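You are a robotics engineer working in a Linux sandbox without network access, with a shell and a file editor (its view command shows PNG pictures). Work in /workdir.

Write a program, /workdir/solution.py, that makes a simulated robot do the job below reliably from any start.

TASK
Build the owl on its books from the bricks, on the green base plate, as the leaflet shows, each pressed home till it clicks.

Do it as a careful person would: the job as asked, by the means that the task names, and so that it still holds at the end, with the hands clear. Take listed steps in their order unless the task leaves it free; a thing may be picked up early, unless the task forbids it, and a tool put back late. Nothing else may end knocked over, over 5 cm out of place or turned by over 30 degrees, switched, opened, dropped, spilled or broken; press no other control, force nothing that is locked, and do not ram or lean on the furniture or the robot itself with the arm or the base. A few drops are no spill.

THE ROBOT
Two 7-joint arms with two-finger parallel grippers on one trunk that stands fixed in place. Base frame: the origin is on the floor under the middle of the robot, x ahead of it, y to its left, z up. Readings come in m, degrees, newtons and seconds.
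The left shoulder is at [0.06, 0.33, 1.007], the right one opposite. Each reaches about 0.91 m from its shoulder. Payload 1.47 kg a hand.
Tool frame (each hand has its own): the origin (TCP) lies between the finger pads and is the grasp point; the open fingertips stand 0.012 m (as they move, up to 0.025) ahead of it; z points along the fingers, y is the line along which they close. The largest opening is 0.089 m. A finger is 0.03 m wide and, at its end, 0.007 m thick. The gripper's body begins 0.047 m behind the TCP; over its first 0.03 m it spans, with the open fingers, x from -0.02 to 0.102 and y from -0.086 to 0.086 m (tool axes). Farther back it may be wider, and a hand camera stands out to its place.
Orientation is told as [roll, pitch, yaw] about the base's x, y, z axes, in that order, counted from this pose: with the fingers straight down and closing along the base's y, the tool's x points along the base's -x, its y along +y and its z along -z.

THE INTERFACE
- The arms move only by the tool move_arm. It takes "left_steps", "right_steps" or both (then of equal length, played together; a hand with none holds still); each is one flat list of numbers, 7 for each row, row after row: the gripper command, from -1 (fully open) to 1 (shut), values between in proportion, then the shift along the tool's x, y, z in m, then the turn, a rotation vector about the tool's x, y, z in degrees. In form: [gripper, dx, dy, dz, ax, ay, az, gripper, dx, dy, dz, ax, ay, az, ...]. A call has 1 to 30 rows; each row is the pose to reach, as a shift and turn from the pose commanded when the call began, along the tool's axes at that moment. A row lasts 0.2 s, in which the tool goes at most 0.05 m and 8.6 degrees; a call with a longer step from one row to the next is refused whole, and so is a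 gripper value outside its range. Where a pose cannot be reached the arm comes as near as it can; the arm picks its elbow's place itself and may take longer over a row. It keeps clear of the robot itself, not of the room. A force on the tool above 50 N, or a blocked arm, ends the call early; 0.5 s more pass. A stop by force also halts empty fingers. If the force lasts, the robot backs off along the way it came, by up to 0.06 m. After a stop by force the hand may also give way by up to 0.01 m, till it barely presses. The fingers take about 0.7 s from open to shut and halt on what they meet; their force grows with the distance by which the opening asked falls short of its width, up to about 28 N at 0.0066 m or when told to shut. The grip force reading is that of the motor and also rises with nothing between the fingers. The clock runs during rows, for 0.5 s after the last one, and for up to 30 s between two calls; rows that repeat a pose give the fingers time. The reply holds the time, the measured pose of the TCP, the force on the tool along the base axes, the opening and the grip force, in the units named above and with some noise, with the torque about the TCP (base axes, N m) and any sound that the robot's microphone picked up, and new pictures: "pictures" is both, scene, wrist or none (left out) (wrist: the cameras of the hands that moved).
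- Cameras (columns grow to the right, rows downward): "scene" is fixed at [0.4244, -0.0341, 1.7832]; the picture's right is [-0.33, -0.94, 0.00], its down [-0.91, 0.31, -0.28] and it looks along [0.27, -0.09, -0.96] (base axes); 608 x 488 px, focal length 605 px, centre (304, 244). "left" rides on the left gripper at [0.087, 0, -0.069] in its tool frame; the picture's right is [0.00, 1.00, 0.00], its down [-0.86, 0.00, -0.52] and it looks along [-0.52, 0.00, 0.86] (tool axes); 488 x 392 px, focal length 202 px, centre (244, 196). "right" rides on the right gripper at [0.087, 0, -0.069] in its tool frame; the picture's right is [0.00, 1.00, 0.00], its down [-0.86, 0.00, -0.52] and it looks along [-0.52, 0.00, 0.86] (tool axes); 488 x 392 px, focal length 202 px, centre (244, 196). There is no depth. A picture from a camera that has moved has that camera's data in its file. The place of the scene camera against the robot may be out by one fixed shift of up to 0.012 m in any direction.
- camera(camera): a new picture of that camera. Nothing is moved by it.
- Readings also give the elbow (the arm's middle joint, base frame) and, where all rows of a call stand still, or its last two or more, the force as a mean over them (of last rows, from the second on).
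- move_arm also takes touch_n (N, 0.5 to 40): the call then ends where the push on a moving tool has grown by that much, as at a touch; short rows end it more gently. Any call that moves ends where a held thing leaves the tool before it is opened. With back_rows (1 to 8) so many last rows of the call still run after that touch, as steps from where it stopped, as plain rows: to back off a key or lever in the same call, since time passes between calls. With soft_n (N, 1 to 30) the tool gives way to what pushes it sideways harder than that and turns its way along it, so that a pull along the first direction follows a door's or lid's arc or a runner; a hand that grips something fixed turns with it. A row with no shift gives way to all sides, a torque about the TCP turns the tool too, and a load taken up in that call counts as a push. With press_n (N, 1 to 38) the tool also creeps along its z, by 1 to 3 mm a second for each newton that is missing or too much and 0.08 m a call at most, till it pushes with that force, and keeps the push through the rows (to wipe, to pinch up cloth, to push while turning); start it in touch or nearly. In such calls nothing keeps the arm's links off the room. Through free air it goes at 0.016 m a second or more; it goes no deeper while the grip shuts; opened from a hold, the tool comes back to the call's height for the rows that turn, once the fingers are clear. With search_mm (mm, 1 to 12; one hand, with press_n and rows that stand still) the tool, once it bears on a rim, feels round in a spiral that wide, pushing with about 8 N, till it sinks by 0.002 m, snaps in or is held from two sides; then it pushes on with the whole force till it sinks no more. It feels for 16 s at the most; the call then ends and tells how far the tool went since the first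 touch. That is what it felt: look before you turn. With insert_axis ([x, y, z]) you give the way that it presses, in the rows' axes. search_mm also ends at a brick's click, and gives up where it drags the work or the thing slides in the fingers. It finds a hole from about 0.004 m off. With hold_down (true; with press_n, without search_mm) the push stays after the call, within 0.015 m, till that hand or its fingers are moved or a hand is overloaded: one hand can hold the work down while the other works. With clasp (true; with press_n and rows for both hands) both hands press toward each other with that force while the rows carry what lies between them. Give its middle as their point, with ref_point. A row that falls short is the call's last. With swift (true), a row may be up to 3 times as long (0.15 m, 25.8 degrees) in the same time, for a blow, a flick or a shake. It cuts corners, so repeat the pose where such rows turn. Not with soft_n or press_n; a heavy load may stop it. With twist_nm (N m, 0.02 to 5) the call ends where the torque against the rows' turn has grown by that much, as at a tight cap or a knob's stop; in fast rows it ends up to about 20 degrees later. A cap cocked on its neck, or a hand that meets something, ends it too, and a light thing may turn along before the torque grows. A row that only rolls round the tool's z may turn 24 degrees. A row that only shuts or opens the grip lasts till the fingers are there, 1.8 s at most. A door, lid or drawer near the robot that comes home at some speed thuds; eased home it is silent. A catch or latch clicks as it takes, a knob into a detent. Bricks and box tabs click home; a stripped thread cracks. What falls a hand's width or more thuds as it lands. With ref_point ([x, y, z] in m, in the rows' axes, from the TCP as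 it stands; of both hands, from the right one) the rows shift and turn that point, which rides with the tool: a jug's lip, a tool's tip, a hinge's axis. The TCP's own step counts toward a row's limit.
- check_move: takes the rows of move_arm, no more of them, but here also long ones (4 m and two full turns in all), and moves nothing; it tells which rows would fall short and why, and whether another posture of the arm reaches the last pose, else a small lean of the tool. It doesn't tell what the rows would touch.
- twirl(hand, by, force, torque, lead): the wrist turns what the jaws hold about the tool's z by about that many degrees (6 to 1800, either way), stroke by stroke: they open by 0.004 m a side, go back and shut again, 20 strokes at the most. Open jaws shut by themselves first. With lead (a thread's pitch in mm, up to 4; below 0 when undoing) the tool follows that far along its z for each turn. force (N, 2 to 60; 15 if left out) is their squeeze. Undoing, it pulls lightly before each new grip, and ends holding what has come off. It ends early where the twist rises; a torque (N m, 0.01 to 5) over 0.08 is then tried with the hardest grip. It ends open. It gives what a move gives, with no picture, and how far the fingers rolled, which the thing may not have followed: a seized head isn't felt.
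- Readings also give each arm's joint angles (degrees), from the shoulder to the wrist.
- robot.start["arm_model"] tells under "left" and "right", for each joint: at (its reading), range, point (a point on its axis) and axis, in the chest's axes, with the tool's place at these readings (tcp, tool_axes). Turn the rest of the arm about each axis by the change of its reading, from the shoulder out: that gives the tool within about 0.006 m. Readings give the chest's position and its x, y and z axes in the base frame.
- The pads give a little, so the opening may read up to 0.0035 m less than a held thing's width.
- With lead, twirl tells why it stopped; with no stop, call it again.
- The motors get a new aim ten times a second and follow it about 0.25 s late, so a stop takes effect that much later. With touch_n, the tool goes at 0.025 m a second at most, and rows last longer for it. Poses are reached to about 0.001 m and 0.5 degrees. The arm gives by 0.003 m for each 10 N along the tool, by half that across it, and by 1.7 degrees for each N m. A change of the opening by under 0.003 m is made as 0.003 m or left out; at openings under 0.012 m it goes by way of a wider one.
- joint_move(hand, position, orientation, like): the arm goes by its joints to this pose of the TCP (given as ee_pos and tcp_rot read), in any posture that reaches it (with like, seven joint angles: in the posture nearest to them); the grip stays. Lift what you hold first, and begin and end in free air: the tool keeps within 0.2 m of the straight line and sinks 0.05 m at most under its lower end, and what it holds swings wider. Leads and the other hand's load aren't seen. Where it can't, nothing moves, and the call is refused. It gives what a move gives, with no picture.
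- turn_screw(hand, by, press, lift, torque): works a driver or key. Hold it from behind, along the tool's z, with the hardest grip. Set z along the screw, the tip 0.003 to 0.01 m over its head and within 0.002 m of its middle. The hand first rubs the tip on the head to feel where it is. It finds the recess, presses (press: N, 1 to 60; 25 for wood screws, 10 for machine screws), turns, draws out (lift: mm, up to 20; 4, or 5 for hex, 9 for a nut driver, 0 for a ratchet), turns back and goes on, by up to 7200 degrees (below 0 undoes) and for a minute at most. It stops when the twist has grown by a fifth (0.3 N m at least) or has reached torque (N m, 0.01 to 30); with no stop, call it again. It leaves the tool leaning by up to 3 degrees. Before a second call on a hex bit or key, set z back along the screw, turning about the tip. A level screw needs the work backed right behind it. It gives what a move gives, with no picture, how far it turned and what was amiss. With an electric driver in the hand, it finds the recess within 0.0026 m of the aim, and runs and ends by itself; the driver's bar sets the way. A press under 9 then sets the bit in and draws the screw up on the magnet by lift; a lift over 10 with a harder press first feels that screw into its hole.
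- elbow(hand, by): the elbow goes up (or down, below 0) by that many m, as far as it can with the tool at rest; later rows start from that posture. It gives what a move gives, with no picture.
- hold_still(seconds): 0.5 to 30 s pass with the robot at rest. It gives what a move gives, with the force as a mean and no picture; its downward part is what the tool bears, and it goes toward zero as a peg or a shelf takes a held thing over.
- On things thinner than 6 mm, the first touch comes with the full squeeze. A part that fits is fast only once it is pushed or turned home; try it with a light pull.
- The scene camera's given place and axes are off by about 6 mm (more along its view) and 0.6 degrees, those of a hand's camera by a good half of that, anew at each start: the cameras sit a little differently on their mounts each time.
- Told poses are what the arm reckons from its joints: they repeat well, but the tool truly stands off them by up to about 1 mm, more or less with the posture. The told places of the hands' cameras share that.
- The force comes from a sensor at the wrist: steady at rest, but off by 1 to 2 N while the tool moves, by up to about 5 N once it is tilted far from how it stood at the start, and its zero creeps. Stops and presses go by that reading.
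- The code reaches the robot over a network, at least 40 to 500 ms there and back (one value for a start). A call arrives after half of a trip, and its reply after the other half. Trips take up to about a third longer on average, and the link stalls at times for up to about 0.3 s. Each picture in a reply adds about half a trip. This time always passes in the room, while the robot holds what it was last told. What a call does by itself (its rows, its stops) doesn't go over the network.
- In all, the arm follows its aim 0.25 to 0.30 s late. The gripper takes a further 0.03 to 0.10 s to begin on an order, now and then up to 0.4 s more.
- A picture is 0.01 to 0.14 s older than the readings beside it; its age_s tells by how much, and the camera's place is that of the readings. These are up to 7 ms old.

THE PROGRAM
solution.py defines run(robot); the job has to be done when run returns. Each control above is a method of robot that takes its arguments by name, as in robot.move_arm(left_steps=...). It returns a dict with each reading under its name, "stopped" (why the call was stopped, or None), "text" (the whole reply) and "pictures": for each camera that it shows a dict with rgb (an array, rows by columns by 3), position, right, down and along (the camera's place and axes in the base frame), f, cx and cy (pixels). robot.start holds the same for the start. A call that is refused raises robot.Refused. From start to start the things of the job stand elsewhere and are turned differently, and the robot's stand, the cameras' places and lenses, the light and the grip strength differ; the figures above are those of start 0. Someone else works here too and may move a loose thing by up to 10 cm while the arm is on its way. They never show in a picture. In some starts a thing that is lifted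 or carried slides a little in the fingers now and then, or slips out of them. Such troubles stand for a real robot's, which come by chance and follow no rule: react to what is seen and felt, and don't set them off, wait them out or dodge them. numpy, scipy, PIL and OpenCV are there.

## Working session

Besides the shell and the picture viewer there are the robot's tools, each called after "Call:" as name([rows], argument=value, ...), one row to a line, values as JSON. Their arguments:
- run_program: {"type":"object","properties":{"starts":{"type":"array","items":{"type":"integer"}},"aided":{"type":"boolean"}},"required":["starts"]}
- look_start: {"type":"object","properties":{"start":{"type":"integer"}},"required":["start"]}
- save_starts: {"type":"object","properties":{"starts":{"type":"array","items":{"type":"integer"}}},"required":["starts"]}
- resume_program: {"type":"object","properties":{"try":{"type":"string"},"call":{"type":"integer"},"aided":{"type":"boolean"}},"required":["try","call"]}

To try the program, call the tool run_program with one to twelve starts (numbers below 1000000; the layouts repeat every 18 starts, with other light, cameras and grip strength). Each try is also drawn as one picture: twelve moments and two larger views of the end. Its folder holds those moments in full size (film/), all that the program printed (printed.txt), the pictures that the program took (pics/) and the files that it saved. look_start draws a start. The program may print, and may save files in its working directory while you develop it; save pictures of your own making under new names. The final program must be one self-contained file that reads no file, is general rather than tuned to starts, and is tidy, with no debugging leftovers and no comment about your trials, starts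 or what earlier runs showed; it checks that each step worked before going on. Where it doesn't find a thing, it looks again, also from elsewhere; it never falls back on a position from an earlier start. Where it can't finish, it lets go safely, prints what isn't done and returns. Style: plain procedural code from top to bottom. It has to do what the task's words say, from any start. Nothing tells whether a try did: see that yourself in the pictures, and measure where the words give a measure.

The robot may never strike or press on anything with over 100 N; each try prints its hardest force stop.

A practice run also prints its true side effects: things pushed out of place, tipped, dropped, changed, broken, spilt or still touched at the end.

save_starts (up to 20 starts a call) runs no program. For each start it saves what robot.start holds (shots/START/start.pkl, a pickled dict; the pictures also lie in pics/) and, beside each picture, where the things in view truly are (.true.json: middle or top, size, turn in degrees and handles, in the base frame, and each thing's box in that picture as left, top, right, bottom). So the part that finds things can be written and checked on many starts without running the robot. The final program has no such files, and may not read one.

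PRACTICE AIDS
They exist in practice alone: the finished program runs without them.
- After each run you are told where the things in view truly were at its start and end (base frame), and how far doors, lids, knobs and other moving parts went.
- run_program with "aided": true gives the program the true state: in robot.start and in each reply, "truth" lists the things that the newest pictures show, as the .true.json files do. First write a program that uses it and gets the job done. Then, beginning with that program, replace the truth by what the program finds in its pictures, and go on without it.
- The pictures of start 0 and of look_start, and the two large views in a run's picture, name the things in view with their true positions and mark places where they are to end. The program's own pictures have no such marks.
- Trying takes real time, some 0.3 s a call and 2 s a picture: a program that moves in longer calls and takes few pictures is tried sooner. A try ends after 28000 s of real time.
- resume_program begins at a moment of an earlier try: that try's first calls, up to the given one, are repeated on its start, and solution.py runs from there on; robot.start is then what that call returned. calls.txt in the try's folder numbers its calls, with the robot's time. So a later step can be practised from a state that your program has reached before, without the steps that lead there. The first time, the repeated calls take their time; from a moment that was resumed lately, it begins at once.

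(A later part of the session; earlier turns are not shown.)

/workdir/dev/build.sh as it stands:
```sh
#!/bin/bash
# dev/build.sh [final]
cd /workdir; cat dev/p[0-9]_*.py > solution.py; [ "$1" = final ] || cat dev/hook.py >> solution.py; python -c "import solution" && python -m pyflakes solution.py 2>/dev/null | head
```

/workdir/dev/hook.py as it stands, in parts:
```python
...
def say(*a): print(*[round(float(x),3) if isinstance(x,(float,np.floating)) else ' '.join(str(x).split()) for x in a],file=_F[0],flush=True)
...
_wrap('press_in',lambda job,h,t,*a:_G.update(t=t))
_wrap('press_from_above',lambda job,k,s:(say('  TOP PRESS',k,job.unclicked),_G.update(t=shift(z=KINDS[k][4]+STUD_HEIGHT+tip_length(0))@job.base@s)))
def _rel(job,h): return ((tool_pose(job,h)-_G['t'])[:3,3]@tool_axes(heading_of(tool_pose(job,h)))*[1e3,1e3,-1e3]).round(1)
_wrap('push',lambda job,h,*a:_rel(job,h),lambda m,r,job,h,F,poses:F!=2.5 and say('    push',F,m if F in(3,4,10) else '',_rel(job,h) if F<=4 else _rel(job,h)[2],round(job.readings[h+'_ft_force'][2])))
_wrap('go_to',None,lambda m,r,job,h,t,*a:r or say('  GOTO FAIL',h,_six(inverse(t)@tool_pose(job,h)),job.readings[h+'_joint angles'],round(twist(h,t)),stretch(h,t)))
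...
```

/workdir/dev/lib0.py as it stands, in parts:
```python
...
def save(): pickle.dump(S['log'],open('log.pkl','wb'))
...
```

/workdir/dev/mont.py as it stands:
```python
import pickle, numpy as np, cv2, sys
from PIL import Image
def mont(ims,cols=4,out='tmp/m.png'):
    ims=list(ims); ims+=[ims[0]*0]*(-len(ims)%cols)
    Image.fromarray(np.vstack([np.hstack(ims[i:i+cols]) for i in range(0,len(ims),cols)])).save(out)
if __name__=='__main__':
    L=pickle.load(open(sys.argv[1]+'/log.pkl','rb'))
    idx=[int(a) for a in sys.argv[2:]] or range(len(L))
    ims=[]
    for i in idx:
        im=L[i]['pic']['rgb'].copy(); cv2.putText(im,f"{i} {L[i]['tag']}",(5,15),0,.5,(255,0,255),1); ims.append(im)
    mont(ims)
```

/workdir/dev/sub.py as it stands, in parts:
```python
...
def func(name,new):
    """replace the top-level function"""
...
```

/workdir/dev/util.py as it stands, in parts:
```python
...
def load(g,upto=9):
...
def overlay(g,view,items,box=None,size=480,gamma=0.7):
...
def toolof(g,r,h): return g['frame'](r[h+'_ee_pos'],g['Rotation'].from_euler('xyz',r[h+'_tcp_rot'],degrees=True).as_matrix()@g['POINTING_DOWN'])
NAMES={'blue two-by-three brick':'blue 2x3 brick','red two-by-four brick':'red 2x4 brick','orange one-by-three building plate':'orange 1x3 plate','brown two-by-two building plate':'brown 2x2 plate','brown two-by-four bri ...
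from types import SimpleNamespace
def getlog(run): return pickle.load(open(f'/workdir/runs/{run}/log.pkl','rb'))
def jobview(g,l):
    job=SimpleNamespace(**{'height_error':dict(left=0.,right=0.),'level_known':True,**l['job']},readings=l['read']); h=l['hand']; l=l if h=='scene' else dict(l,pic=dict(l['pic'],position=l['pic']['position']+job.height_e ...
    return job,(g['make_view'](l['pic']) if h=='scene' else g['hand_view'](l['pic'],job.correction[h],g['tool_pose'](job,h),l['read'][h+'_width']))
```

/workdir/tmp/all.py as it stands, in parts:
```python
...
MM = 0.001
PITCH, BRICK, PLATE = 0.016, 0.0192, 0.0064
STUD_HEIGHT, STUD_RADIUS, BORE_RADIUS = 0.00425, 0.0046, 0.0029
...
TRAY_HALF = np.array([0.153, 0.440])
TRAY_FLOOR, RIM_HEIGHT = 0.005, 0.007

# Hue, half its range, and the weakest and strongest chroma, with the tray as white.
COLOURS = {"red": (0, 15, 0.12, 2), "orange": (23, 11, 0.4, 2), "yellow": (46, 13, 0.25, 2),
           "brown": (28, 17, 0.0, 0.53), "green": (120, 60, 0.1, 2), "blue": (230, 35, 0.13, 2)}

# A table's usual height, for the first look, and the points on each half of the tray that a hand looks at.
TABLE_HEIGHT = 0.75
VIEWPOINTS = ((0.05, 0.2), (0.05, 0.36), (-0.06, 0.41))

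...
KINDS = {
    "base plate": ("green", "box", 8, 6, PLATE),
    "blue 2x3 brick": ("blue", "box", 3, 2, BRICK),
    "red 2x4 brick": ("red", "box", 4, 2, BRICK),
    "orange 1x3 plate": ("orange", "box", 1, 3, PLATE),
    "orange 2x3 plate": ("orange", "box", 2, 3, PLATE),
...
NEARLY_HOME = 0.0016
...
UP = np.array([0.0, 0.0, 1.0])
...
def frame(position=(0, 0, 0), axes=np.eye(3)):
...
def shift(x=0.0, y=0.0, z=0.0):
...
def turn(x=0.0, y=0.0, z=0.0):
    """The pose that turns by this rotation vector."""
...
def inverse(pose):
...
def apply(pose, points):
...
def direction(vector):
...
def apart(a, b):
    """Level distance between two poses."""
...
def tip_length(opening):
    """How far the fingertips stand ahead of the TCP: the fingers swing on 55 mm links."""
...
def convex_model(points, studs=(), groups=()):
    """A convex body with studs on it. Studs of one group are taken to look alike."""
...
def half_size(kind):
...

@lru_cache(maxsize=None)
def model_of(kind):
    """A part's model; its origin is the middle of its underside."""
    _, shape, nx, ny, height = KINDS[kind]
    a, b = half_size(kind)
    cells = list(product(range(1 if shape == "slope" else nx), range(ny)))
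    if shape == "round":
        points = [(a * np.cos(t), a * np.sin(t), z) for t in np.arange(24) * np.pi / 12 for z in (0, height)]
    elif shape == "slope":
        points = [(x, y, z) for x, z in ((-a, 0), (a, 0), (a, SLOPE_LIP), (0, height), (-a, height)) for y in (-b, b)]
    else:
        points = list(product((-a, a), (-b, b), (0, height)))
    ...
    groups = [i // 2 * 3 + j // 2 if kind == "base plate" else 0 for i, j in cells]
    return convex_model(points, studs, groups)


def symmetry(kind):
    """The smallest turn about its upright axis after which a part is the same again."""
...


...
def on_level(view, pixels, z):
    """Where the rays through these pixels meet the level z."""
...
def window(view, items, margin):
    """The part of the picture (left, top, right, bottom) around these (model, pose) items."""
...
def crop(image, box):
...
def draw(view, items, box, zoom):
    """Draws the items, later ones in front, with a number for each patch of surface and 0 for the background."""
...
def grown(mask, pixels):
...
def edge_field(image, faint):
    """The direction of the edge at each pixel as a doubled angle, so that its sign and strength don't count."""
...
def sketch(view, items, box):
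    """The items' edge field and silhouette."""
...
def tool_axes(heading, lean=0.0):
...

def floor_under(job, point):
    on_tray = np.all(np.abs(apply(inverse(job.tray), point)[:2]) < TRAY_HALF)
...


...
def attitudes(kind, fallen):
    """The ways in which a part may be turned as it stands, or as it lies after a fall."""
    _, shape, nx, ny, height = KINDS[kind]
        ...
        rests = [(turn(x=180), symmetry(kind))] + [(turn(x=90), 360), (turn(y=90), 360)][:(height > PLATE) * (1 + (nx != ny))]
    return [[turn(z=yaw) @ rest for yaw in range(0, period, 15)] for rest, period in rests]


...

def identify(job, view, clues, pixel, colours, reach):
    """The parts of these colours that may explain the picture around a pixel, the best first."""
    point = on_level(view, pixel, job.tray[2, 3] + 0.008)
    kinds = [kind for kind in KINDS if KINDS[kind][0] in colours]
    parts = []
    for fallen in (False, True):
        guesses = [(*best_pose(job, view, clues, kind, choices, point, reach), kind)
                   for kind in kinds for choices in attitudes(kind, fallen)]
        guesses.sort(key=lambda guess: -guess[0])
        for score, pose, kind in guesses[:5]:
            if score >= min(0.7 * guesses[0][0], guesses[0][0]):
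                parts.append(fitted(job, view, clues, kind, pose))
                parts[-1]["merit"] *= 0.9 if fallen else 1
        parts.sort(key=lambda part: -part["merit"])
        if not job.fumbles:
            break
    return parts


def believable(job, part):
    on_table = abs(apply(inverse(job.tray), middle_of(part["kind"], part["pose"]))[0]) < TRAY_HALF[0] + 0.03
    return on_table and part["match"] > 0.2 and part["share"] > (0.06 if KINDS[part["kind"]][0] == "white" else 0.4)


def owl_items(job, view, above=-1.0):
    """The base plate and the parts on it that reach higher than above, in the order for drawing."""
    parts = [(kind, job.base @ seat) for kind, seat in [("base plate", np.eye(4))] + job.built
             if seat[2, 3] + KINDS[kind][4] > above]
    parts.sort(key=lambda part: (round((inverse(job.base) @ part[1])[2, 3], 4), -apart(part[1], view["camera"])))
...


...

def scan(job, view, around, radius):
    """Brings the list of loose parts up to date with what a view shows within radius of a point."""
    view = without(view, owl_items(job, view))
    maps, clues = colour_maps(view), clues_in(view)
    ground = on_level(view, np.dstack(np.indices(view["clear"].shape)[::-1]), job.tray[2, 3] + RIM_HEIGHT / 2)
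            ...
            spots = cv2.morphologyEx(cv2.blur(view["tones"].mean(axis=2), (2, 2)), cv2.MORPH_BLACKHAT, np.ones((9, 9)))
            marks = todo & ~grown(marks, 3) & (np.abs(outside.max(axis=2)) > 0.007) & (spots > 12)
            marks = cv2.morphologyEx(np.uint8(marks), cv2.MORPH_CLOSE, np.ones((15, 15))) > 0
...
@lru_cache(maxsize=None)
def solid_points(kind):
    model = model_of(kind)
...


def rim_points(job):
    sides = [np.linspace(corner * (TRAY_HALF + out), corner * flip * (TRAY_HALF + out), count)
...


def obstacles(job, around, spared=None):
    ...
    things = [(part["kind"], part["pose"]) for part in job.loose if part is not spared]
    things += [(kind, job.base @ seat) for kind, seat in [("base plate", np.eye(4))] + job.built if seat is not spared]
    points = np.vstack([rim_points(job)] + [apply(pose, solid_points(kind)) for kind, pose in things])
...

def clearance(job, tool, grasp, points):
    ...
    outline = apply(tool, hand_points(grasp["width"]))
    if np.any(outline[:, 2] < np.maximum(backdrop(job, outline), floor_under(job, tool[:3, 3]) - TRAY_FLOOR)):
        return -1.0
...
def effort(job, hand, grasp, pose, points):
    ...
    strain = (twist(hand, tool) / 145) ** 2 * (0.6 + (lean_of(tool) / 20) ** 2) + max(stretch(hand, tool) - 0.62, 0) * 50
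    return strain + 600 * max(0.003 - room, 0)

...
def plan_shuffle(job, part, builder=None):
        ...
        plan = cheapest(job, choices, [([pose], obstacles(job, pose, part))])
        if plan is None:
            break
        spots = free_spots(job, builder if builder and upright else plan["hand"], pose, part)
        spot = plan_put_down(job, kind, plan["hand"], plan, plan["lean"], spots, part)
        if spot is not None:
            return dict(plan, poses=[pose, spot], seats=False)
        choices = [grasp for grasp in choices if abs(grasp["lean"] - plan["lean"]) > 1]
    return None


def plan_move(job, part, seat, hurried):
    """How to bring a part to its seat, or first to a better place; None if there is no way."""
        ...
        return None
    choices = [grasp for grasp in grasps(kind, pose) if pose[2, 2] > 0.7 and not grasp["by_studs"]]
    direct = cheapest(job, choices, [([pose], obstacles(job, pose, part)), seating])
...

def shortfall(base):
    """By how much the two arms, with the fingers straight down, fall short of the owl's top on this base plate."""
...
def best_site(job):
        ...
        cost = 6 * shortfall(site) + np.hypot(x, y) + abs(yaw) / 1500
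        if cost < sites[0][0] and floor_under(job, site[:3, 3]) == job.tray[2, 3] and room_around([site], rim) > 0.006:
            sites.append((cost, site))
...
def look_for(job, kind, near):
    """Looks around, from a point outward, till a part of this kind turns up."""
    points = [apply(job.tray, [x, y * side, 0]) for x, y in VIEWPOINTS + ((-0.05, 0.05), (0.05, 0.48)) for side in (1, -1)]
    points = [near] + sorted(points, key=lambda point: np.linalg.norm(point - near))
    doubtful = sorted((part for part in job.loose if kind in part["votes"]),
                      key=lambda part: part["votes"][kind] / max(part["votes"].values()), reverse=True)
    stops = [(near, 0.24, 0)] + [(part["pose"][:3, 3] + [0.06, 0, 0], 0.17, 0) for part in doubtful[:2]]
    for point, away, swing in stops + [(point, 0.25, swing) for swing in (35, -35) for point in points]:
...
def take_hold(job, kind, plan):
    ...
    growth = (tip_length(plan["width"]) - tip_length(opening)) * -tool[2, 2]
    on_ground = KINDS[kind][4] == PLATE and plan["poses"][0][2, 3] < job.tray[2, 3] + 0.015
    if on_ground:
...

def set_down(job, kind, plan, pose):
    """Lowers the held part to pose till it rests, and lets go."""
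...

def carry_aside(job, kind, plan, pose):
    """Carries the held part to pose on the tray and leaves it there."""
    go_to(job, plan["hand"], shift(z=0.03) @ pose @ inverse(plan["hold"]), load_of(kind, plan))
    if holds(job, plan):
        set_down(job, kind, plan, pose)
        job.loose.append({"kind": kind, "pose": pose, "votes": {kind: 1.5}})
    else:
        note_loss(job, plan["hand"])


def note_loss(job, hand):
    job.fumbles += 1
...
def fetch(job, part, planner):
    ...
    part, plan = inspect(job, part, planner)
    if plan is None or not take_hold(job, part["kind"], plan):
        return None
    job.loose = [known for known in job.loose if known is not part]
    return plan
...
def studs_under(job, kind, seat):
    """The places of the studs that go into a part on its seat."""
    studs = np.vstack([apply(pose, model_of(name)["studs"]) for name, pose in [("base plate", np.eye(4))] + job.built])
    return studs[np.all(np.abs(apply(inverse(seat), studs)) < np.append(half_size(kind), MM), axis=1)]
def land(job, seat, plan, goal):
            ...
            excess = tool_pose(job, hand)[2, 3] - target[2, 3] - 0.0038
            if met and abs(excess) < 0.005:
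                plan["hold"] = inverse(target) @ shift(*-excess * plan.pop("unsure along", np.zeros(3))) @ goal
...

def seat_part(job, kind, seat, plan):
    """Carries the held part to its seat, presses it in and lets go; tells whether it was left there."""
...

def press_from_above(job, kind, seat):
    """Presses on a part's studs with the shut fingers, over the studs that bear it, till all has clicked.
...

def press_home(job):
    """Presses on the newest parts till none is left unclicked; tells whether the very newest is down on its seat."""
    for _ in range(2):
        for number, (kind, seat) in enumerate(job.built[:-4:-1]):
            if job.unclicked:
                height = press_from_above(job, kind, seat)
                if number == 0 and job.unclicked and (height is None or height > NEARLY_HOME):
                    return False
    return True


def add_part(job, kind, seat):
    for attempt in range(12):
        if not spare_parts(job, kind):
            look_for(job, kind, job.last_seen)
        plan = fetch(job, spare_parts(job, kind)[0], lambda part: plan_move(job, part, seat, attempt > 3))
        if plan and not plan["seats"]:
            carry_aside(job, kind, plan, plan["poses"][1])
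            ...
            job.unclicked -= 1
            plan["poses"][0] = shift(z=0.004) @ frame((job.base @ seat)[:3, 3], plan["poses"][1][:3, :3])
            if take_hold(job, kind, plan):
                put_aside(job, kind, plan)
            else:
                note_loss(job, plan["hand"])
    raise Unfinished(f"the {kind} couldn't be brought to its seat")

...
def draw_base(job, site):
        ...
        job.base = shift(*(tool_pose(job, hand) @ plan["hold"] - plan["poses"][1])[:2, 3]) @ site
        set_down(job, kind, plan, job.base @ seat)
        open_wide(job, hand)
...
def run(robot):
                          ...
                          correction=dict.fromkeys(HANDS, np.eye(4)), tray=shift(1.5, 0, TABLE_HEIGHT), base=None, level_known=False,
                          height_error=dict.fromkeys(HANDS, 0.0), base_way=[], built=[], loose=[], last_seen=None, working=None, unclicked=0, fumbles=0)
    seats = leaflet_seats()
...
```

View /workdir/tmp/m.png

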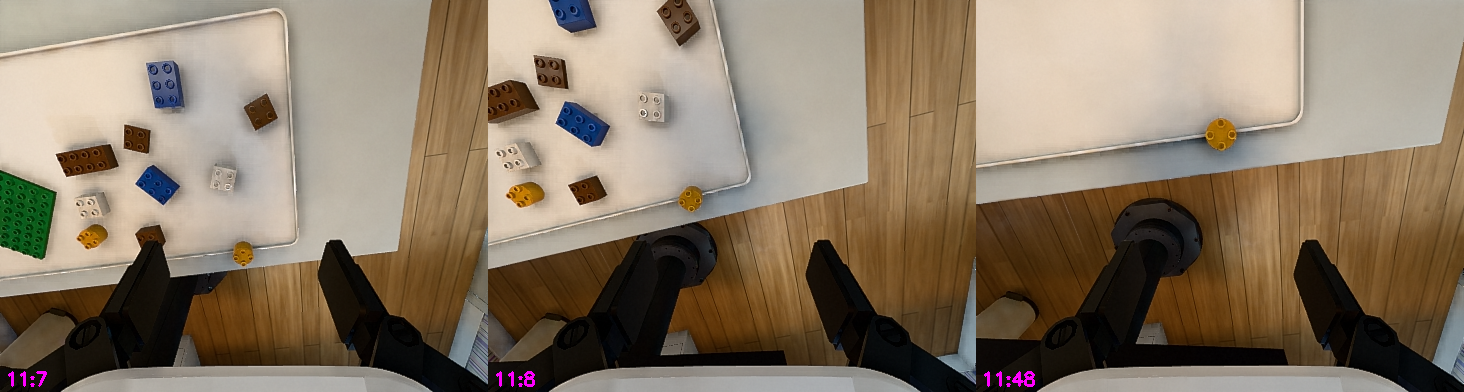

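```bash
cd /workdir; cp -r dev tmp/dev_010; cat > tmp/e.py <<'E'
import sys; sys.path.insert(0,'dev'); from sub import *
sub('''{"red": (0, 15, 0.12, 2), "orange": (23, 11, 0.4, 2), "yellow": (46, 13, 0.25, 2),
           "brown": (28, 17, 0.0, 0.53),''','''{"red": (2, 19, 0.25, 2), "orange": (25, 11, 0.4, 2), "yellow": (45, 13, 0.25, 2),
           "brown": (30, 15, 0.0, 0.53),''')
sub('TRAY_FLOOR, RIM_HEIGHT = 0.005, 0.007','TRAY_FLOOR, RIM_HEIGHT, RIM_WIDTH = 0.005, 0.007, 0.004')
func('floor_under','''
def standing_parts(job):
    return [("base plate", np.eye(4))] + job.built


def floor_under(job, points):
    """How high the table, the tray, its rim or the owl reach under these points."""
    outside = (np.abs(apply(inverse(job.tray), points)[..., :2]) - TRAY_HALF).max(axis=-1)
    heights = np.select([outside > 0, outside > -RIM_WIDTH], [-TRAY_FLOOR, RIM_HEIGHT], 0.0)
    for kind, seat in standing_parts(job):
        over = np.all(np.abs(apply(inverse(job.base @ seat), points)[..., :2]) < half_size(kind), axis=-1)
        heights = np.where(over, seat[2, 3] + KINDS[kind][4] + STUD_HEIGHT, heights)
    return job.tray[2, 3] + heights
''')
sub('for kind, seat in [("base plate", np.eye(4))] + job.built\n             if seat[2, 3] + KINDS[kind][4] > above]','for kind, seat in standing_parts(job) if seat[2, 3] + KINDS[kind][4] > above]')
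sub('for kind, seat in [("base plate", np.eye(4))] + job.built if seat is not','for kind, seat in standing_parts(job) if seat is not')
sub('for name, pose in [("base plate", np.eye(4))] + job.built]','for name, pose in standing_parts(job)]')
sub('floor_under(job, tool[:3, 3]) - TRAY_FLOOR)','job.tray[2, 3] - TRAY_FLOOR - MM)')
sub('and floor_under(job, site[:3, 3]) == job.tray[2, 3] and','and floor_under(job, site[:3, 3]) >= job.tray[2, 3] and')
# solid_points moves up to the models
func('solid_points','')
sub('@lru_cache(maxsize=None)\n\n\ndef rim_points','def rim_points')
sub('''def symmetry(kind):''','''@lru_cache(maxsize=None)
def solid_points(kind):
    """Points all through a part."""
    model = model_of(kind)
    counts = 4 * KINDS[kind][2] + 1, 4 * KINDS[kind][3] + 1, 2 + (KINDS[kind][4] > PLATE)
    grid = np.array(list(product(*map(np.linspace, model["points"].min(axis=0), model["points"].max(axis=0), counts))))
    inside = np.all(grid @ model["planes"][:, :3].T + model["planes"][:, 3] < 1e-5, axis=1)
    return np.vstack([grid[inside], model["outline"]])


def symmetry(kind):''')
func('fitted','''
def fitted(view, clues, kind, pose, spreads):
    """The part of this kind that suits the picture best near this pose."""
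    motion, match = fit(view, [(model_of(kind), pose)], frame(middle_of(kind, pose)), spreads, zoom=3)
    score, share, _ = agreement(view, clues, kind, motion @ pose, 0)
    return {"kind": kind, "pose": motion @ pose, "share": share, "match": match, "merit": max(score, 1) * (0.4 + match)}


def lying_flat(job, view, clues, kind, pose):
    choices = [turn(z=yaw) @ frame(axes=pose[:3, :3]) for yaw in range(-9, 10, 3)]
    _, pose = best_pose(job, view, clues, kind, choices, middle_of(kind, pose), 6)
    return fitted(view, clues, kind, pose, [4, 4, 0, 0, 0, 15])


def sunk(job, kind, pose):
    """How deep a part at this pose would stand in what is under it."""
    points = apply(pose, solid_points(kind))
    return np.max(floor_under(job, points) - points[:, 2])


def perched(job, view, clues, kind, pose):
    """The best reading of a part that may rest on an edge, level or tilted."""
    middle = middle_of(kind, pose)
    tilts = [(0, 0)] + [(size * np.cos(way), size * np.sin(way)) for size in (11, 24) for way in np.arange(8) * np.pi / 4]
    guesses = []
    for tilt, yaw in product(tilts, range(-18, 19, 9)):
        guess = laid_down(job, kind, turn(*tilt) @ turn(z=yaw) @ frame(axes=pose[:3, :3]), middle)
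        guess = shift(z=np.clip(sunk(job, kind, guess), -0.013, 0.013)) @ guess
        score, _, place = agreement(view, clues, kind, guess, 14)
        guesses.append((score, shift(*place - middle_of(kind, guess)) @ guess))
    guesses.sort(key=lambda guess: -guess[0])
    return max((fitted(view, clues, kind, guess, [4, 4, 1.5, 6, 6, 15]) for _, guess in guesses[:3]),
               key=lambda part: part["merit"])
''')
func('identify','''
def identify(job, view, clues, pixel, colours, reach):
    """The parts of these colours that may explain the picture around a pixel, the best first."""
    levels = [0.008] + [seat[2, 3] + KINDS[kind][4] + 0.012 for kind, seat in job.built[-1:] if job.lost]
    kinds = [kind for kind in KINDS if KINDS[kind][0] in colours]
    parts = []
    for level, fallen in product(levels, (False, True)):
        point = on_level(view, pixel, job.tray[2, 3] + level)
        if level > 0.008 and point[2] - floor_under(job, point) > 0.035:
            continue
        guesses = [(*best_pose(job, view, clues, kind, choices, point, reach), kind)
                   for kind in kinds if kind in job.lost or not fallen for choices in attitudes(kind, fallen)]
        guesses.sort(key=lambda guess: -guess[0])
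        for score, pose, kind in guesses[:5]:
            if score >= min(0.7 * guesses[0][0], guesses[0][0]):
                parts.append(lying_flat(job, view, clues, kind, pose))
                parts[-1]["merit"] *= 0.9 if fallen else 1
    parts.sort(key=lambda part: -part["merit"])
    if parts[0]["match"] < GOOD_MATCH or sunk(job, parts[0]["kind"], parts[0]["pose"]) > 0.003:
        for part in parts[:2]:
            parts.append(perched(job, view, clues, part["kind"], part["pose"]))
            parts[-1]["merit"] *= 0.8
    return sorted(parts, key=lambda part: -part["merit"])
''')
sub('TABLE_HEIGHT = 0.75\n','TABLE_HEIGHT = 0.75\n')
sub('''# A table's usual height''','''# The share of a picture's edges that the drawing of a part explains when it is sure.
GOOD_MATCH = 0.27

# A table's usual height''')
sub('''def scan(job, view, around, radius):
    """Brings the list of loose parts up to date with what a view shows within radius of a point."""
    view = without(view, owl_items(job, view))
''','''def without_owl(job, view):
    """The view with the owl marked as not clear, but for patches that have the colour of a lost part instead of its own."""
    items, maps = owl_items(job, view), colour_maps(view)
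    labels = draw(view, items, (0, 0, *view["clear"].shape[::-1]), 1)
    own = np.array([""] + [model["colour"] for model, _ in items for _ in model["shades"]])
    hidden = grown(labels > 0, 2)
    for colour in {KINDS[kind][0] for kind in job.lost}:
        strange = (maps[colour] >= 0.3 * (colour != "white")) & (own != colour)[labels] & (labels > 0)
        hidden &= ~grown(~grown(~strange, 3), 9)
    return dict(view, clear=view["clear"] * ~hidden)


def scan(job, view, around, radius):
    """Brings the list of loose parts up to date with what a view shows within radius of a point."""
    view = without_owl(job, view)
''')
sub('    return convex_model(points, studs, groups)','    return dict(convex_model(points, studs, groups), colour=colour)')
sub('''    _, shape, nx, ny, height = KINDS[kind]
    a, b''','''    colour, shape, nx, ny, height = KINDS[kind]
    a, b''')
sub('marks = todo & ~grown(marks, 3) &','marks = todo & ~grown(marks | (maps["green"] > 0), 3) &')
sub('fumbles=0','lost=set(), misses=[]')
func('note_loss','''
def note_loss(job, kind, hand):
    job.lost.add(kind)
    job.last_seen = tool_pose(job, hand)[:3, 3]
    open_wide(job, hand)
''')
sub('''    else:
        note_loss(job, plan["hand"])''','''    else:
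        note_loss(job, kind, plan["hand"])''')
sub('''    points = [apply(job.tray, [x, y * side, 0]) for''','''    job.lost.add(kind)
    points = [apply(job.tray, [x, y * side, 0]) for''')
sub('''    return strain + 600''','''    missed = sum(apart(tool, miss) < 0.012 and abs(tool[:3, 1] @ miss[:3, 1]) > 0.9 for miss in job.misses)
    return strain + 2 * missed + 600''')
sub('''    if plan is None or not take_hold(job, part["kind"], plan):
        return None
''','''    if plan is None:
        return None
    if not take_hold(job, part["kind"], plan):
        job.misses.append(plan["poses"][0] @ inverse(plan["hold"]))
        job.lost.add(part["kind"])
        return None
    job.misses = []
''')
sub('''    choices = [grasp for grasp in grasps(kind, pose) if pose[2, 2] > 0.7 and not grasp["by_studs"]]''',
'''    sure = lies_flat(job, pose) and (hurried or part.get("match", 1) > GOOD_MATCH)
    choices = [grasp for grasp in grasps(kind, pose) if sure and not grasp["by_studs"]]''')
sub('''def plan_move(job''','''def lies_flat(job, pose):
    return pose[2, 2] > 0.9999 and pose[2, 3] < job.tray[2, 3] + 0.003


def plan_move(job''')
sub('and plan["poses"][0][2, 3] < job.tray[2, 3] + 0.015','and lies_flat(job, plan["poses"][0])')
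sub('"votes": {kind: 1.5}}','"votes": {kind: 0.5}}')
func('seat_part','''
def hover(job, kind, seat, plan, aim):
    """Carries the held part to just above its seat and measures both; tells whether all is ready for landing."""
    hand = plan["hand"]
    for least_match in (0.15, 0.08, 0.08):
        above = shift(z=0.03) @ job.base @ aim @ inverse(plan["hold"])
        back = shift(*-0.03 * tool_axes(heading_of(above))[:, 0]) @ above
        if not (go_to(job, hand, back if reaches(hand, back) else above, load_of(kind, plan)) and holds(job, plan)):
            return False
        view = look(job, hand)
        if not check_hold(job, view, kind, plan):
            return False
        if sight_seat(job, view, kind, seat, plan, least_match):
            return True
        find_base_again(job, hand, load_of(kind, plan))
    put_aside(job, kind, plan)
    raise Unfinished("the owl doesn't look as it should")


def seat_part(job, kind, seat, plan):
    """Carries the held part to its seat, presses it in and lets go; tells whether it was left there."""
    hand = plan["hand"]
    aim = inverse(job.base) @ plan["poses"][1]
    studs = len(studs_under(job, kind, seat))
    if hover(job, kind, seat, plan, aim):
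        job.unclicked += 1
        if land(job, seat, plan, job.base @ aim):
            target = job.base @ aim @ inverse(plan["hold"])
            tries = ((0.003, 6), (0.0045, 10), (0.006, 14))[:3 if studs < 6 else 2]
            if any(press_in(job, hand, target, radius, min(force + 3 * studs, 24)) for radius, force in tries) or studs >= 6:
                job.base = shift(*(tool_pose(job, hand) - target)[:2, 3]) @ job.base
                let_go(job, plan)
                return True
            rise(job, hand, 0.025)
        job.unclicked = max(job.unclicked - 1, 0)
    put_aside(job, kind, plan)
    return False
''')
func('carry_aside','''
def carry_aside(job, kind, plan, pose):
    """Carries the held part to pose on the tray and leaves it there."""
    if holds(job, plan):
        go_to(job, plan["hand"], shift(z=0.03) @ pose @ inverse(plan["hold"]), load_of(kind, plan))
    if holds(job, plan):
        set_down(job, plan, pose)
        job.loose.append({"kind": kind, "pose": pose, "votes": {kind: 0.5}})
    else:
        note_loss(job, kind, plan["hand"])
''')
sub('def set_down(job, kind, plan, pose):','def set_down(job, plan, pose):')
sub('set_down(job, kind, plan, job.base @ seat)','set_down(job, plan, job.base @ seat)')
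sub('if met and abs(excess) < 0.005:','if met and abs(excess) < 0.005 and holds(job, plan):')
func('press_from_above','''
def press_from_above(job, kind, seat, inmost=False):
    """Presses with the shut fingers on a part's studs, those over the studs that bear it, till all has clicked.

    With inmost it takes only those next to the owl's middle. It stops if the owl gives way.
    Returns how far the part then stands above its seat; that is infinite if the fingers didn't get at it.
    """
    bearing = studs_under(job, kind, seat)[:, :2]
    studs = np.array([stud for stud in apply(seat, model_of(kind)["studs"])
                      if np.linalg.norm(bearing - stud[:2], axis=1).min() < MM])
    if inmost:
        studs = studs[np.abs(studs[:, 0]) < np.abs(studs[:, 0]).min() + MM]
    spot = job.base @ frame(studs.mean(axis=0) + (STUD_HEIGHT + MM) * UP)
    plan = plan_press(job, spot)
    if plan is None:
        return np.inf
    hand, home, height = plan["hand"], shift(z=-MM) @ spot @ inverse(plan["hold"]), np.inf
    job.opening[hand] = 0.0
    if go_to(job, hand, shift(z=0.016) @ home) and feel_down(job, hand, 0.019, 2):
        first = tool_pose(job, hand)
        height = first[2, 3] - home[2, 3]
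        for number, share in enumerate((0.3, 0.55, 0.8, 1.0, 1.0)):
            if (job.unclicked or number == 0) and -0.0012 < height < 0.0065 and apart(tool_pose(job, hand), first) < 0.003:
                push(job, hand, share * min(10 + 5 * len(bearing), 38), [tool_pose(job, hand)] * 7, soft_n=1)
                height = tool_pose(job, hand)[2, 3] - home[2, 3]
    rise(job, hand, 0.03)
    return height
''')
sub('''def shortfall(base):''','''def plan_press(job, spot):
    """A way to set the shut fingers on a spot of the owl."""
    choices = []
    for heading, lean in product((0, 90, 180, 270), (0, 8, 16, 24, 32)):
        axes = tool_axes(direction(spot[:, 0]) + heading, lean)
        tool = frame(spot[:3, 3] + 0.015 * axes[2, 0] * UP, axes) @ shift(z=-tip_length(0))
        choices.append({"hold": inverse(tool) @ spot, "width": 0.0, "gap": 0.0, "cost": lean / 4 + 2 * (heading % 180 == 0)})
    stages = [([spot], obstacles(job, spot))]
    return cheapest(job, choices, stages, [job.working]) or cheapest(job, choices, stages)


def shortfall(base):''')
func('press_home','''
def press_home(job):
    """Presses on the newest parts till none is left unclicked; tells whether the very newest is down on its seat."""
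    if job.unclicked and press_from_above(job, *job.built[-1]) > NEARLY_HOME and job.unclicked:
        return False
    for kind, seat in job.built[:-4:-1] * 2:
        if job.unclicked:
            press_from_above(job, kind, seat, inmost=True)
    return True


def press_last_three(job):
    """Gives the newest parts one more press, where no later part will bear down on them."""
    for kind, seat in job.built[-3:]:
        press_from_above(job, kind, seat)
    press_home(job)
''')
sub('''            plan["poses"][0] = shift(z=0.004) @ frame((job.base @ seat)[:3, 3], plan["poses"][1][:3, :3])
            if take_hold(job, kind, plan):
                put_aside(job, kind, plan)
            else:
                note_loss(job, plan["hand"])
''','''            plan["poses"][0] = shift(z=0.004) @ frame((job.base @ seat)[:3, 3], plan["poses"][1][:3, :3])
            take_hold(job, kind, plan)
            put_aside(job, kind, plan)
''')
sub('''            add_part(job, kind, seat)
''','''            add_part(job, kind, seat)
            if kind in ("brown slope", "brown round brick") and job.built[-2][0] == kind:
                press_last_three(job)
''')
sub("lambda job,k,s:(say('  TOP PRESS',k,job.unclicked),","lambda job,k,s:(say('  TOP PRESS' if job.unclicked else 'top',k,job.unclicked),")
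sub("m if F in(3,4,10) else ''","m if F in(3,4) else ''")
E
python tmp/e.py && dev/build.sh; sed -i "s/'level_known':True,/'level_known':True,'lost':set(),'misses':[],/" dev/util.py
cat > tmp/r.py <<'E'
import sys; sys.path.insert(0,'dev'); from util import *
load(globals()); g=globals()
_v=voted; last={}
def voted(job,parts):
    r=_v(job,parts); r['second']=max([p['merit']/parts[0]['merit'] for p in parts if p['kind']!=r['kind']],default=0); return r
sec=[];n=0;t0=time.time()
for run in sys.argv[1:]:
  for d in sorted(glob.glob(f'runs/{run}')):
    L=getlog(d[5:])
    for i,a in enumerate(L[:53]):
        if i<9 or a['read'][a['hand']+'_width']<0.08: continue
        job,v=jobview(g,a)
        if not job.loose or (d[-2:] in('t6','t8') and i>(38 if d[-1]=='6' else 18)): continue
        p=min(job.loose,key=lambda p:apart(p['pose'],v['tool']))
        if apart(p['pose'],v['tool'])>0.03: continue
        f=[q for q in scan(job,v,middle_of(p['kind'],p['pose']),0.02) if distance(p,q)<0.02]; n+=1
        if not f: print(d[5:],i,p['kind'],'NONE'); continue
        q=f[0]; sec.append(q['second'])
        if q['kind']!=p['kind'] or not lies_flat(job,q['pose']) or q['match']<0.29 or q['second']>0.75: print(d[5:],i,p['kind'],'->',q['kind'],f"z {(q['pose']-job.tray)[2,3]*1e3:.1f} up {q['pose'][2,2]:.3f} m {q['match']:.2f} 2nd {q['second']:.2f}",q['pose'][:2,3]*1e3)
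print(n,np.percentile(sec,[90,99,100]),time.time()-t0)
E
python tmp/r.py '009*' '010*'
```

```text
009_start0 28 brown 2x2 brick -> brown 2x2 brick z 0.0 up 1.000 m 0.39 2nd 0.87 [ 653.67 -408.6 ]
009_start0 31 brown 2x2 brick -> brown 2x2 brick z 0.0 up 1.000 m 0.39 2nd 0.94 [ 620.1  -497.02]
009_start3 31 brown 2x2 brick -> brown 2x2 brick z 0.0 up 1.000 m 0.40 2nd 0.85 [ 559.91 -260.18]
009_start3 33 brown 2x2 brick -> brown 2x2 brick z 0.0 up 1.000 m 0.38 2nd 0.86 [ 623.65 -397.19]
009_start6 34 brown 2x2 brick -> brown 2x2 brick z 0.0 up 1.000 m 0.55 2nd 0.77 [ 684.88 -424.71]
010_start1 25 brown 2x2 brick -> brown 2x2 brick z 0.0 up 1.000 m 0.48 2nd 0.76 [ 366.59 -175.08]
010_start1 27 brown 2x2 brick -> brown 2x2 brick z 0.0 up 1.000 m 0.52 2nd 0.76 [ 481.61 -322.23]
010_start1 33 brown slope -> brown slope z 0.0 up 1.000 m 0.42 2nd 0.78 [500.49 393.05]
010_start10 29 brown 2x2 brick -> brown 2x2 brick z 0.0 up 1.000 m 0.43 2nd 0.81 [ 621.7  -165.03]
010_start10 31 brown 2x2 brick -> brown 2x2 brick z 0.0 up 1.000 m 0.35 2nd 0.88 [ 721.68 -306.9 ]
010_start10 35 brown slope -> brown slope z 0.0 up 1.000 m 0.38 2nd 0.79 [725.32 284.54]
010_start11 25 brown 2x4 brick NONE
010_start11 31 brown 2x2 brick -> brown 2x2 brick z 0.0 up 1.000 m 0.54 2nd 0.76 [ 622.84 -149.08]
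010_start11 47 yellow round brick NONE
010_start11 49 yellow round brick -> yellow round brick z -5.0 up 1.000 m 0.22 2nd 0.00 [ 601.49 -288.02]
010_start13 25 brown 2x2 brick -> brown 2x2 brick z 0.0 up 1.000 m 0.46 2nd 0.88 [ 495.78 -229.03]
010_start13 27 brown 2x2 brick -> brown 2x2 brick z 0.0 up 1.000 m 0.46 2nd 0.85 [ 549.58 -302.39]
010_start13 33 brown slope -> brown slope z 0.0 up 1.000 m 0.41 2nd 0.76 [560.34 374.16]
010_start16 28 brown 2x2 brick -> brown 2x2 brick z 0.0 up 1.000 m 0.44 2nd 0.83 [ 600.17 -240.03]
010_start16 30 brown 2x2 brick -> brown 2x2 brick z 0.0 up 1.000 m 0.43 2nd 0.78 [ 658.88 -307.27]
010_start16 34 brown slope -> brown slope z 0.0 up 1.000 m 0.38 2nd 0.76 [751.54 159.12]
010_start4 29 brown 2x2 brick -> brown 2x2 brick z 0.0 up 1.000 m 0.44 2nd 0.83 [ 627.77 -205.07]
010_start4 31 brown 2x2 brick -> brown 2x2 brick z 0.0 up 1.000 m 0.46 2nd 0.80 [ 684.   -348.25]
010_start4 37 brown slope -> brown slope z 0.0 up 1.000 m 0.42 2nd 0.80 [499.57 221.38]
010_start5 25 brown 2x2 brick -> brown 2x2 brick z 0.0 up 1.000 m 0.48 2nd 0.81 [400.73 -57.65]
010_start5 27 brown 2x2 brick -> brown 2x2 brick z 0.0 up 1.000 m 0.48 2nd 0.75 [ 372.1  -288.35]
010_start5 33 brown slope -> brown slope z 0.0 up 1.000 m 0.43 2nd 0.76 [705.43 429.37]
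010_start7 31 brown 2x2 brick -> brown 2x2 brick z 0.0 up 1.000 m 0.45 2nd 0.79 [ 543.53 -280.34]
010_start7 33 brown 2x2 brick -> brown 2x2 brick z 0.0 up 1.000 m 0.41 2nd 0.86 [ 633.17 -405.43]
010_start7 37 brown slope -> brown slope z 0.0 up 1.000 m 0.29 2nd 0.82 [703.21  82.17]
010_start7 39 brown slope -> brown slope z 0.0 up 1.000 m 0.32 2nd 0.77 [672.27 270.46]
010_start9 13 red 2x4 brick NONE
010_start9 27 brown 2x2 brick -> brown 2x2 brick z 0.0 up 1.000 m 0.45 2nd 0.81 [ 583.22 -176.77]
010_start9 29 brown 2x2 brick -> brown 2x2 brick z 0.0 up 1.000 m 0.41 2nd 0.87 [ 608.59 -367.13]
010_start9 35 brown slope -> brown slope z 0.0 up 1.000 m 0.50 2nd 0.75 [578.53 288.45]
303 [0.75 0.87 0.94] 122.10758113861084
```

```bash
cd /workdir; cat > tmp/d.py <<'E'
import sys; sys.path.insert(0,'dev'); from util import *
load(globals()); g=globals()
_i=identify; ims=[]
def identify(job,view,*a):
    r=_i(job,view,*a)
    if distance(r[0],p)<0.03:
        print('  ',' ; '.join(f"{q['kind'][-9:]} z{(q['pose']-job.tray)[2,3]*1e3:.0f} up{q['pose'][2,2]:.3f} m{q['match']:.2f} sh{q['share']:.2f} M{q['merit']:.0f}" for q in r[:4])); ims.append(overlay(g,view,[(model_of(r[0]['kind']),r[0]['pose'])],size=300))
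        if len(r)>1 and 'yel' in r[0]['kind']: ims.append(overlay(g,view,[(model_of(r[1]['kind']),r[1]['pose'])],size=300))
    return r
for a in sys.argv[1:]:
    run,idx=a.split(':'); L=getlog(run)
    for i in map(int,idx.split(',')):
        job,v=jobview(g,L[i]); p=min(job.loose,key=lambda p:apart(p['pose'],v['tool'])); print(run,i,p['kind'],(np.abs(apply(inverse(job.tray),p['pose'][:3,3])[:2])-TRAY_HALF)*1e3)
        scan(job,v,middle_of(p['kind'],p['pose']),0.05)
from PIL import Image; Image.fromarray(np.hstack(ims[:4])).save('tmp/m.png')
E
python tmp/d.py 010_start11:47,49,25 010_start9:13 009_start0:28,31 010_start10:31 010_start7:37
```

```text
010_start11 47 yellow round brick [  2.6  -91.44]
   und brick z-5 up1.000 m0.19 sh0.68 M1042 ; und brick z4 up1.000 m0.30 sh0.62 M1030
010_start11 49 yellow round brick [  0.44 -89.59]
   und brick z-5 up1.000 m0.22 sh0.68 M1037 ; und brick z3 up1.000 m0.30 sh0.64 M999
010_start11 25 brown 2x4 brick [-132.09 -280.04]
010_start9 13 red 2x4 brick [-141.7   -42.19]
009_start0 28 brown 2x2 brick [-149.55 -109.48]
   2x2 brick z0 up1.000 m0.39 sh0.67 M1605 ; own slope z0 up1.000 m0.36 sh0.63 M1404
009_start0 31 brown 2x2 brick [-119.86  -19.33]
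   2x2 brick z0 up1.000 m0.39 sh0.67 M1639 ; own slope z0 up1.000 m0.39 sh0.65 M1539 ; own slope z2 up0.986 m0.30 sh0.61 M1036 ; 2x2 brick z1 up0.967 m0.21 sh0.60 M904
010_start10 31 brown 2x2 brick [-110.09  -67.61]
   2x2 brick z0 up1.000 m0.35 sh0.66 M1586 ; own slope z0 up1.000 m0.31 sh0.64 M1398
010_start7 37 brown slope [-107.74 -249.68]
   own slope z0 up1.000 m0.29 sh0.68 M1078 ; 2x2 plate z0 up1.000 m0.23 sh0.61 M889 ; 2x2 brick z0 up1.000 m-0.08 sh0.42 M402
```

View /workdir/tmp/m.png

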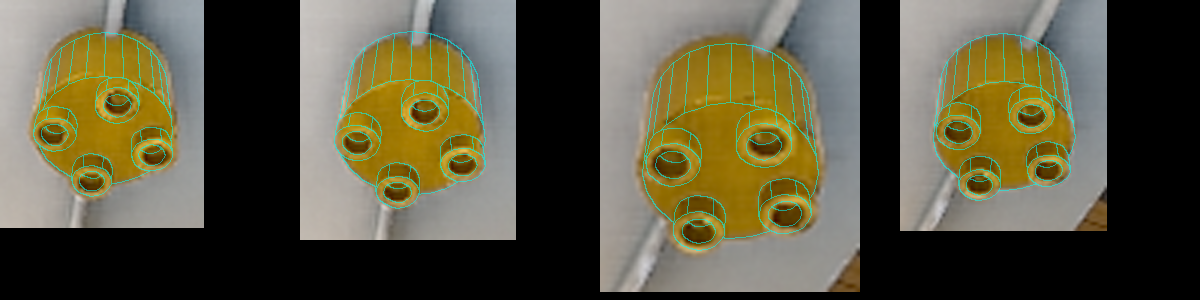

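```bash
cd /workdir; cat > tmp/k.py <<'E'
import sys; sys.path.insert(0,'dev'); from util import *
load(globals()); g=globals()
def inner(view,clues,part,faint):
    items=[(model_of(part['kind']),part['pose'])]; box=window(view,items,4)
    edges,body=sketch(view,items,box); f=edge_field(crop(view['tones'],box),faint)
    m=~grown(body<1,2)&(crop(view['clear'],box)>0)
    return (edges*f)[m].sum()/np.sqrt((edges**2)[m].sum()*(f**2)[m].sum()+1e-6)
out=[]
for d in sorted(glob.glob('runs/009*')+glob.glob('runs/010*')):
    L=getlog(d[5:])
    for i,a in enumerate(L[:50]):
        if i<9 or a['read'][a['hand']+'_width']<0.08: continue
        job,v=jobview(g,a)
        if not job.loose or (d[-2:] in('t6','t8') and i>(38 if d[-1]=='6' else 18)): continue
        p=min(job.loose,key=lambda p:apart(p['pose'],v['tool']))
        if apart(p['pose'],v['tool'])>0.03 or p['kind'] not in('brown slope','brown 2x2 brick','brown 2x2 plate','brown 2x4 plate','brown 2x4 brick'): continue
        v=without_owl(job,v); c=clues_in(v); R=[]
        for k,yaws in ((('brown 2x4 plate',[0]),('brown 2x4 brick',[0])) if '2x4' in p['kind'] else (('brown slope',[0,90,180,270]),('brown 2x2 brick',[0]),('brown 2x2 plate',[0]))):
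            for y in yaws:
                _,P=best_pose(job,v,c,k,[frame(axes=(p['pose']@turn(z=y))[:3,:3])],middle_of(p['kind'],p['pose']),25)
                q=lying_flat(job,v,c,k,P); R.append((k==p['kind'] and y==0,q['merit']/(0.4+q['match']),q['match'],inner(v,c,q,3),inner(v,c,q,6),k+str(y)))
        R.sort(key=lambda r:-r[0]); out.append((d[5:],i,R))
pickle.dump(out,open('tmp/k.pkl','wb'))
E
python tmp/k.py; cat > tmp/k2.py <<'E'
import pickle,numpy as np
out=[o for o in pickle.load(open('tmp/k.pkl','rb')) if o[2][0][2]>0.2]
for name,f in dict(old=lambda r:r[1]*(.4+r[2]),i3=lambda r:r[3],i6=lambda r:r[4],c3=lambda r:r[1]*(.4+r[2])*(.2+r[3]),c6=lambda r:r[1]*(.4+r[2])*(.2+r[4])).items():
    x=sorted([(round(float(max(map(f,R[1:]))/f(R[0])),2),d[9:],i,R[0][5][6:],max(R[1:],key=f)[5][6:]) for d,i,R in out])[::-1]; print(name,len(x),x[:4])
print(np.percentile([R[0][3] for _,_,R in out],[0,10,50,100]))
E
python tmp/k2.py
```

```text
old 112 [(0.94, '0', 31, '2x2 brick0', 'slope270'), (0.88, '13', 27, '2x2 brick0', 'slope0'), (0.88, '10', 31, '2x2 brick0', 'slope0'), (0.88, '0', 28, '2x2 brick0', 'slope0')]
i3 112 [(1.16, '10', 35, 'slope0', 'slope180'), (0.96, '4', 29, '2x2 brick0', 'slope180'), (0.96, '15', 26, '2x2 brick0', 'slope90'), (0.95, '11', 31, '2x2 brick0', 'slope180')]
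i6 112 [(1.21, '10', 35, 'slope0', 'slope180'), (0.97, '15', 26, '2x2 brick0', 'slope90'), (0.95, '4', 29, '2x2 brick0', 'slope180'), (0.95, '13', 25, '2x2 brick0', 'slope270')]
c3 112 [(0.77, '0', 31, '2x2 brick0', 'slope270'), (0.76, '10', 35, 'slope0', 'slope180'), (0.72, '13', 25, '2x2 brick0', 'slope90'), (0.69, '3', 33, '2x2 brick0', 'slope0')]
c6 112 [(0.8, '0', 31, '2x2 brick0', 'slope270'), (0.79, '10', 35, 'slope0', 'slope180'), (0.72, '3', 33, '2x2 brick0', 'slope0'), (0.72, '13', 25, '2x2 brick0', 'slope90')]
[0.42197224 0.55543036 0.65572014 0.79881066]
```

```bash
cd /workdir; cat > tmp/e.py <<'E'
import sys; sys.path.insert(0,'dev'); from sub import *
func('fitted','''
def inner_agreement(view, clues, kind, pose):
    """How alike the edges within a part's outline, mostly those of its studs, are in drawing and picture."""
    items = [(model_of(kind), pose)]
    box = window(view, items, 4)
    edges, body = sketch(view, items, box)
    inside = ~grown(body < 1, 2) & (crop(view["clear"], box) > 0)
    drawn, seen = edges[inside], crop(clues["white"], box)[inside, :2]
    return max(np.sum(drawn * seen), 0) / (np.linalg.norm(drawn) * np.linalg.norm(seen) + 1)


def fitted(view, clues, kind, pose, spreads):
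    """The part of this kind that suits the picture best near this pose."""
    motion, match = fit(view, [(model_of(kind), pose)], frame(middle_of(kind, pose)), spreads, zoom=3)
    pose = motion @ pose
    score, share, _ = agreement(view, clues, kind, pose, 0)
    merit = max(score, 1) * max(0.4 + match, 0.01) * (0.2 + inner_agreement(view, clues, kind, pose))
    return {"kind": kind, "pose": pose, "share": share, "match": match, "merit": merit}
''')
sub('parts[-1]["merit"] *= 0.8\n','parts[-1]["merit"] *= 0.85\n')
sub('''    return [[turn(z=yaw) @ rest for yaw in range(0, period, 15)] for rest, period in rests]''',
'''    span = 90 if shape == "slope" and not fallen else 180
    return [[turn(z=yaw) @ rest for yaw in range(first, min(first + span, period), 15)]
            for rest, period in rests for first in range(0, period, span)]''')
sub('"""The ways in which a part may be turned as it stands, or as it lies after a fall."""','"""The ways in which a part may be turned as it stands, or as it lies after a fall, in groups that are tried apart."""')
sub('''(hurried or part.get("match", 1) > GOOD_MATCH)''','''(hurried or not doubtful(job, part))''')
sub('''    if parts[0]["match"] < GOOD_MATCH or sunk(job, parts[0]["kind"], parts[0]["pose"]) > 0.003:''','''    if doubtful(job, parts[0]):''')
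sub('''def perched(job''','''def doubtful(job, part):
    return part.get("match", 1) < GOOD_MATCH or sunk(job, part["kind"], part["pose"]) > 0.003


def perched(job''')
sub('''    doubtful = sorted((part for part in job.loose if kind in part["votes"]),
                      key''','''    similar = sorted((part for part in job.loose if kind in part["votes"]),
                     key''')
sub('for part in doubtful[:2]','for part in similar[:2]')
sub('for score, pose, kind in guesses[:5]:','for score, pose, kind in guesses[:6]:')
E
python tmp/e.py && dev/build.sh; grep -A2 "^pic 25 " runs/010_start11/out.txt | cut -c1-120; grep -A2 "^pic 13 " runs/010_start9/out.txt | cut -c1-120; sed -i 's/>0.75: print/>0.7: print/; s/,0.02) if distance/,0.03) if distance/' tmp/r.py; python tmp/r.py '009*' > tmp/r1.txt & python tmp/r.py '010*'; wait; cat tmp/r1.txt
```

```text
pic 25 call 187
inspect brown 2x4 brick None None
pic 26 call 189
pic 13 call 69
inspect red 2x4 brick None None
pic 14 call 71
010_start11 25 brown 2x4 brick NONE
010_start11 47 yellow round brick -> yellow round brick z 3.7 up 1.000 m 0.30 2nd 0.00 [ 605.55 -295.2 ]
010_start11 49 yellow round brick -> yellow round brick z 2.7 up 1.000 m 0.30 2nd 0.00 [ 605.63 -293.59]
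010_start13 25 brown 2x2 brick -> brown 2x2 brick z 0.0 up 1.000 m 0.46 2nd 0.72 [ 495.78 -229.03]
010_start9 13 red 2x4 brick NONE
010_start9 29 brown 2x2 brick -> brown 2x2 brick z 0.0 up 1.000 m 0.41 2nd 0.73 [ 608.59 -367.13]
221 [0.52 0.67 0.73] 97.21303200721741
009_start0 31 brown 2x2 brick -> brown 2x2 brick z 0.0 up 1.000 m 0.39 2nd 0.77 [ 620.1  -497.02]
82 [0.54 0.69 0.77] 34.87447953224182
```

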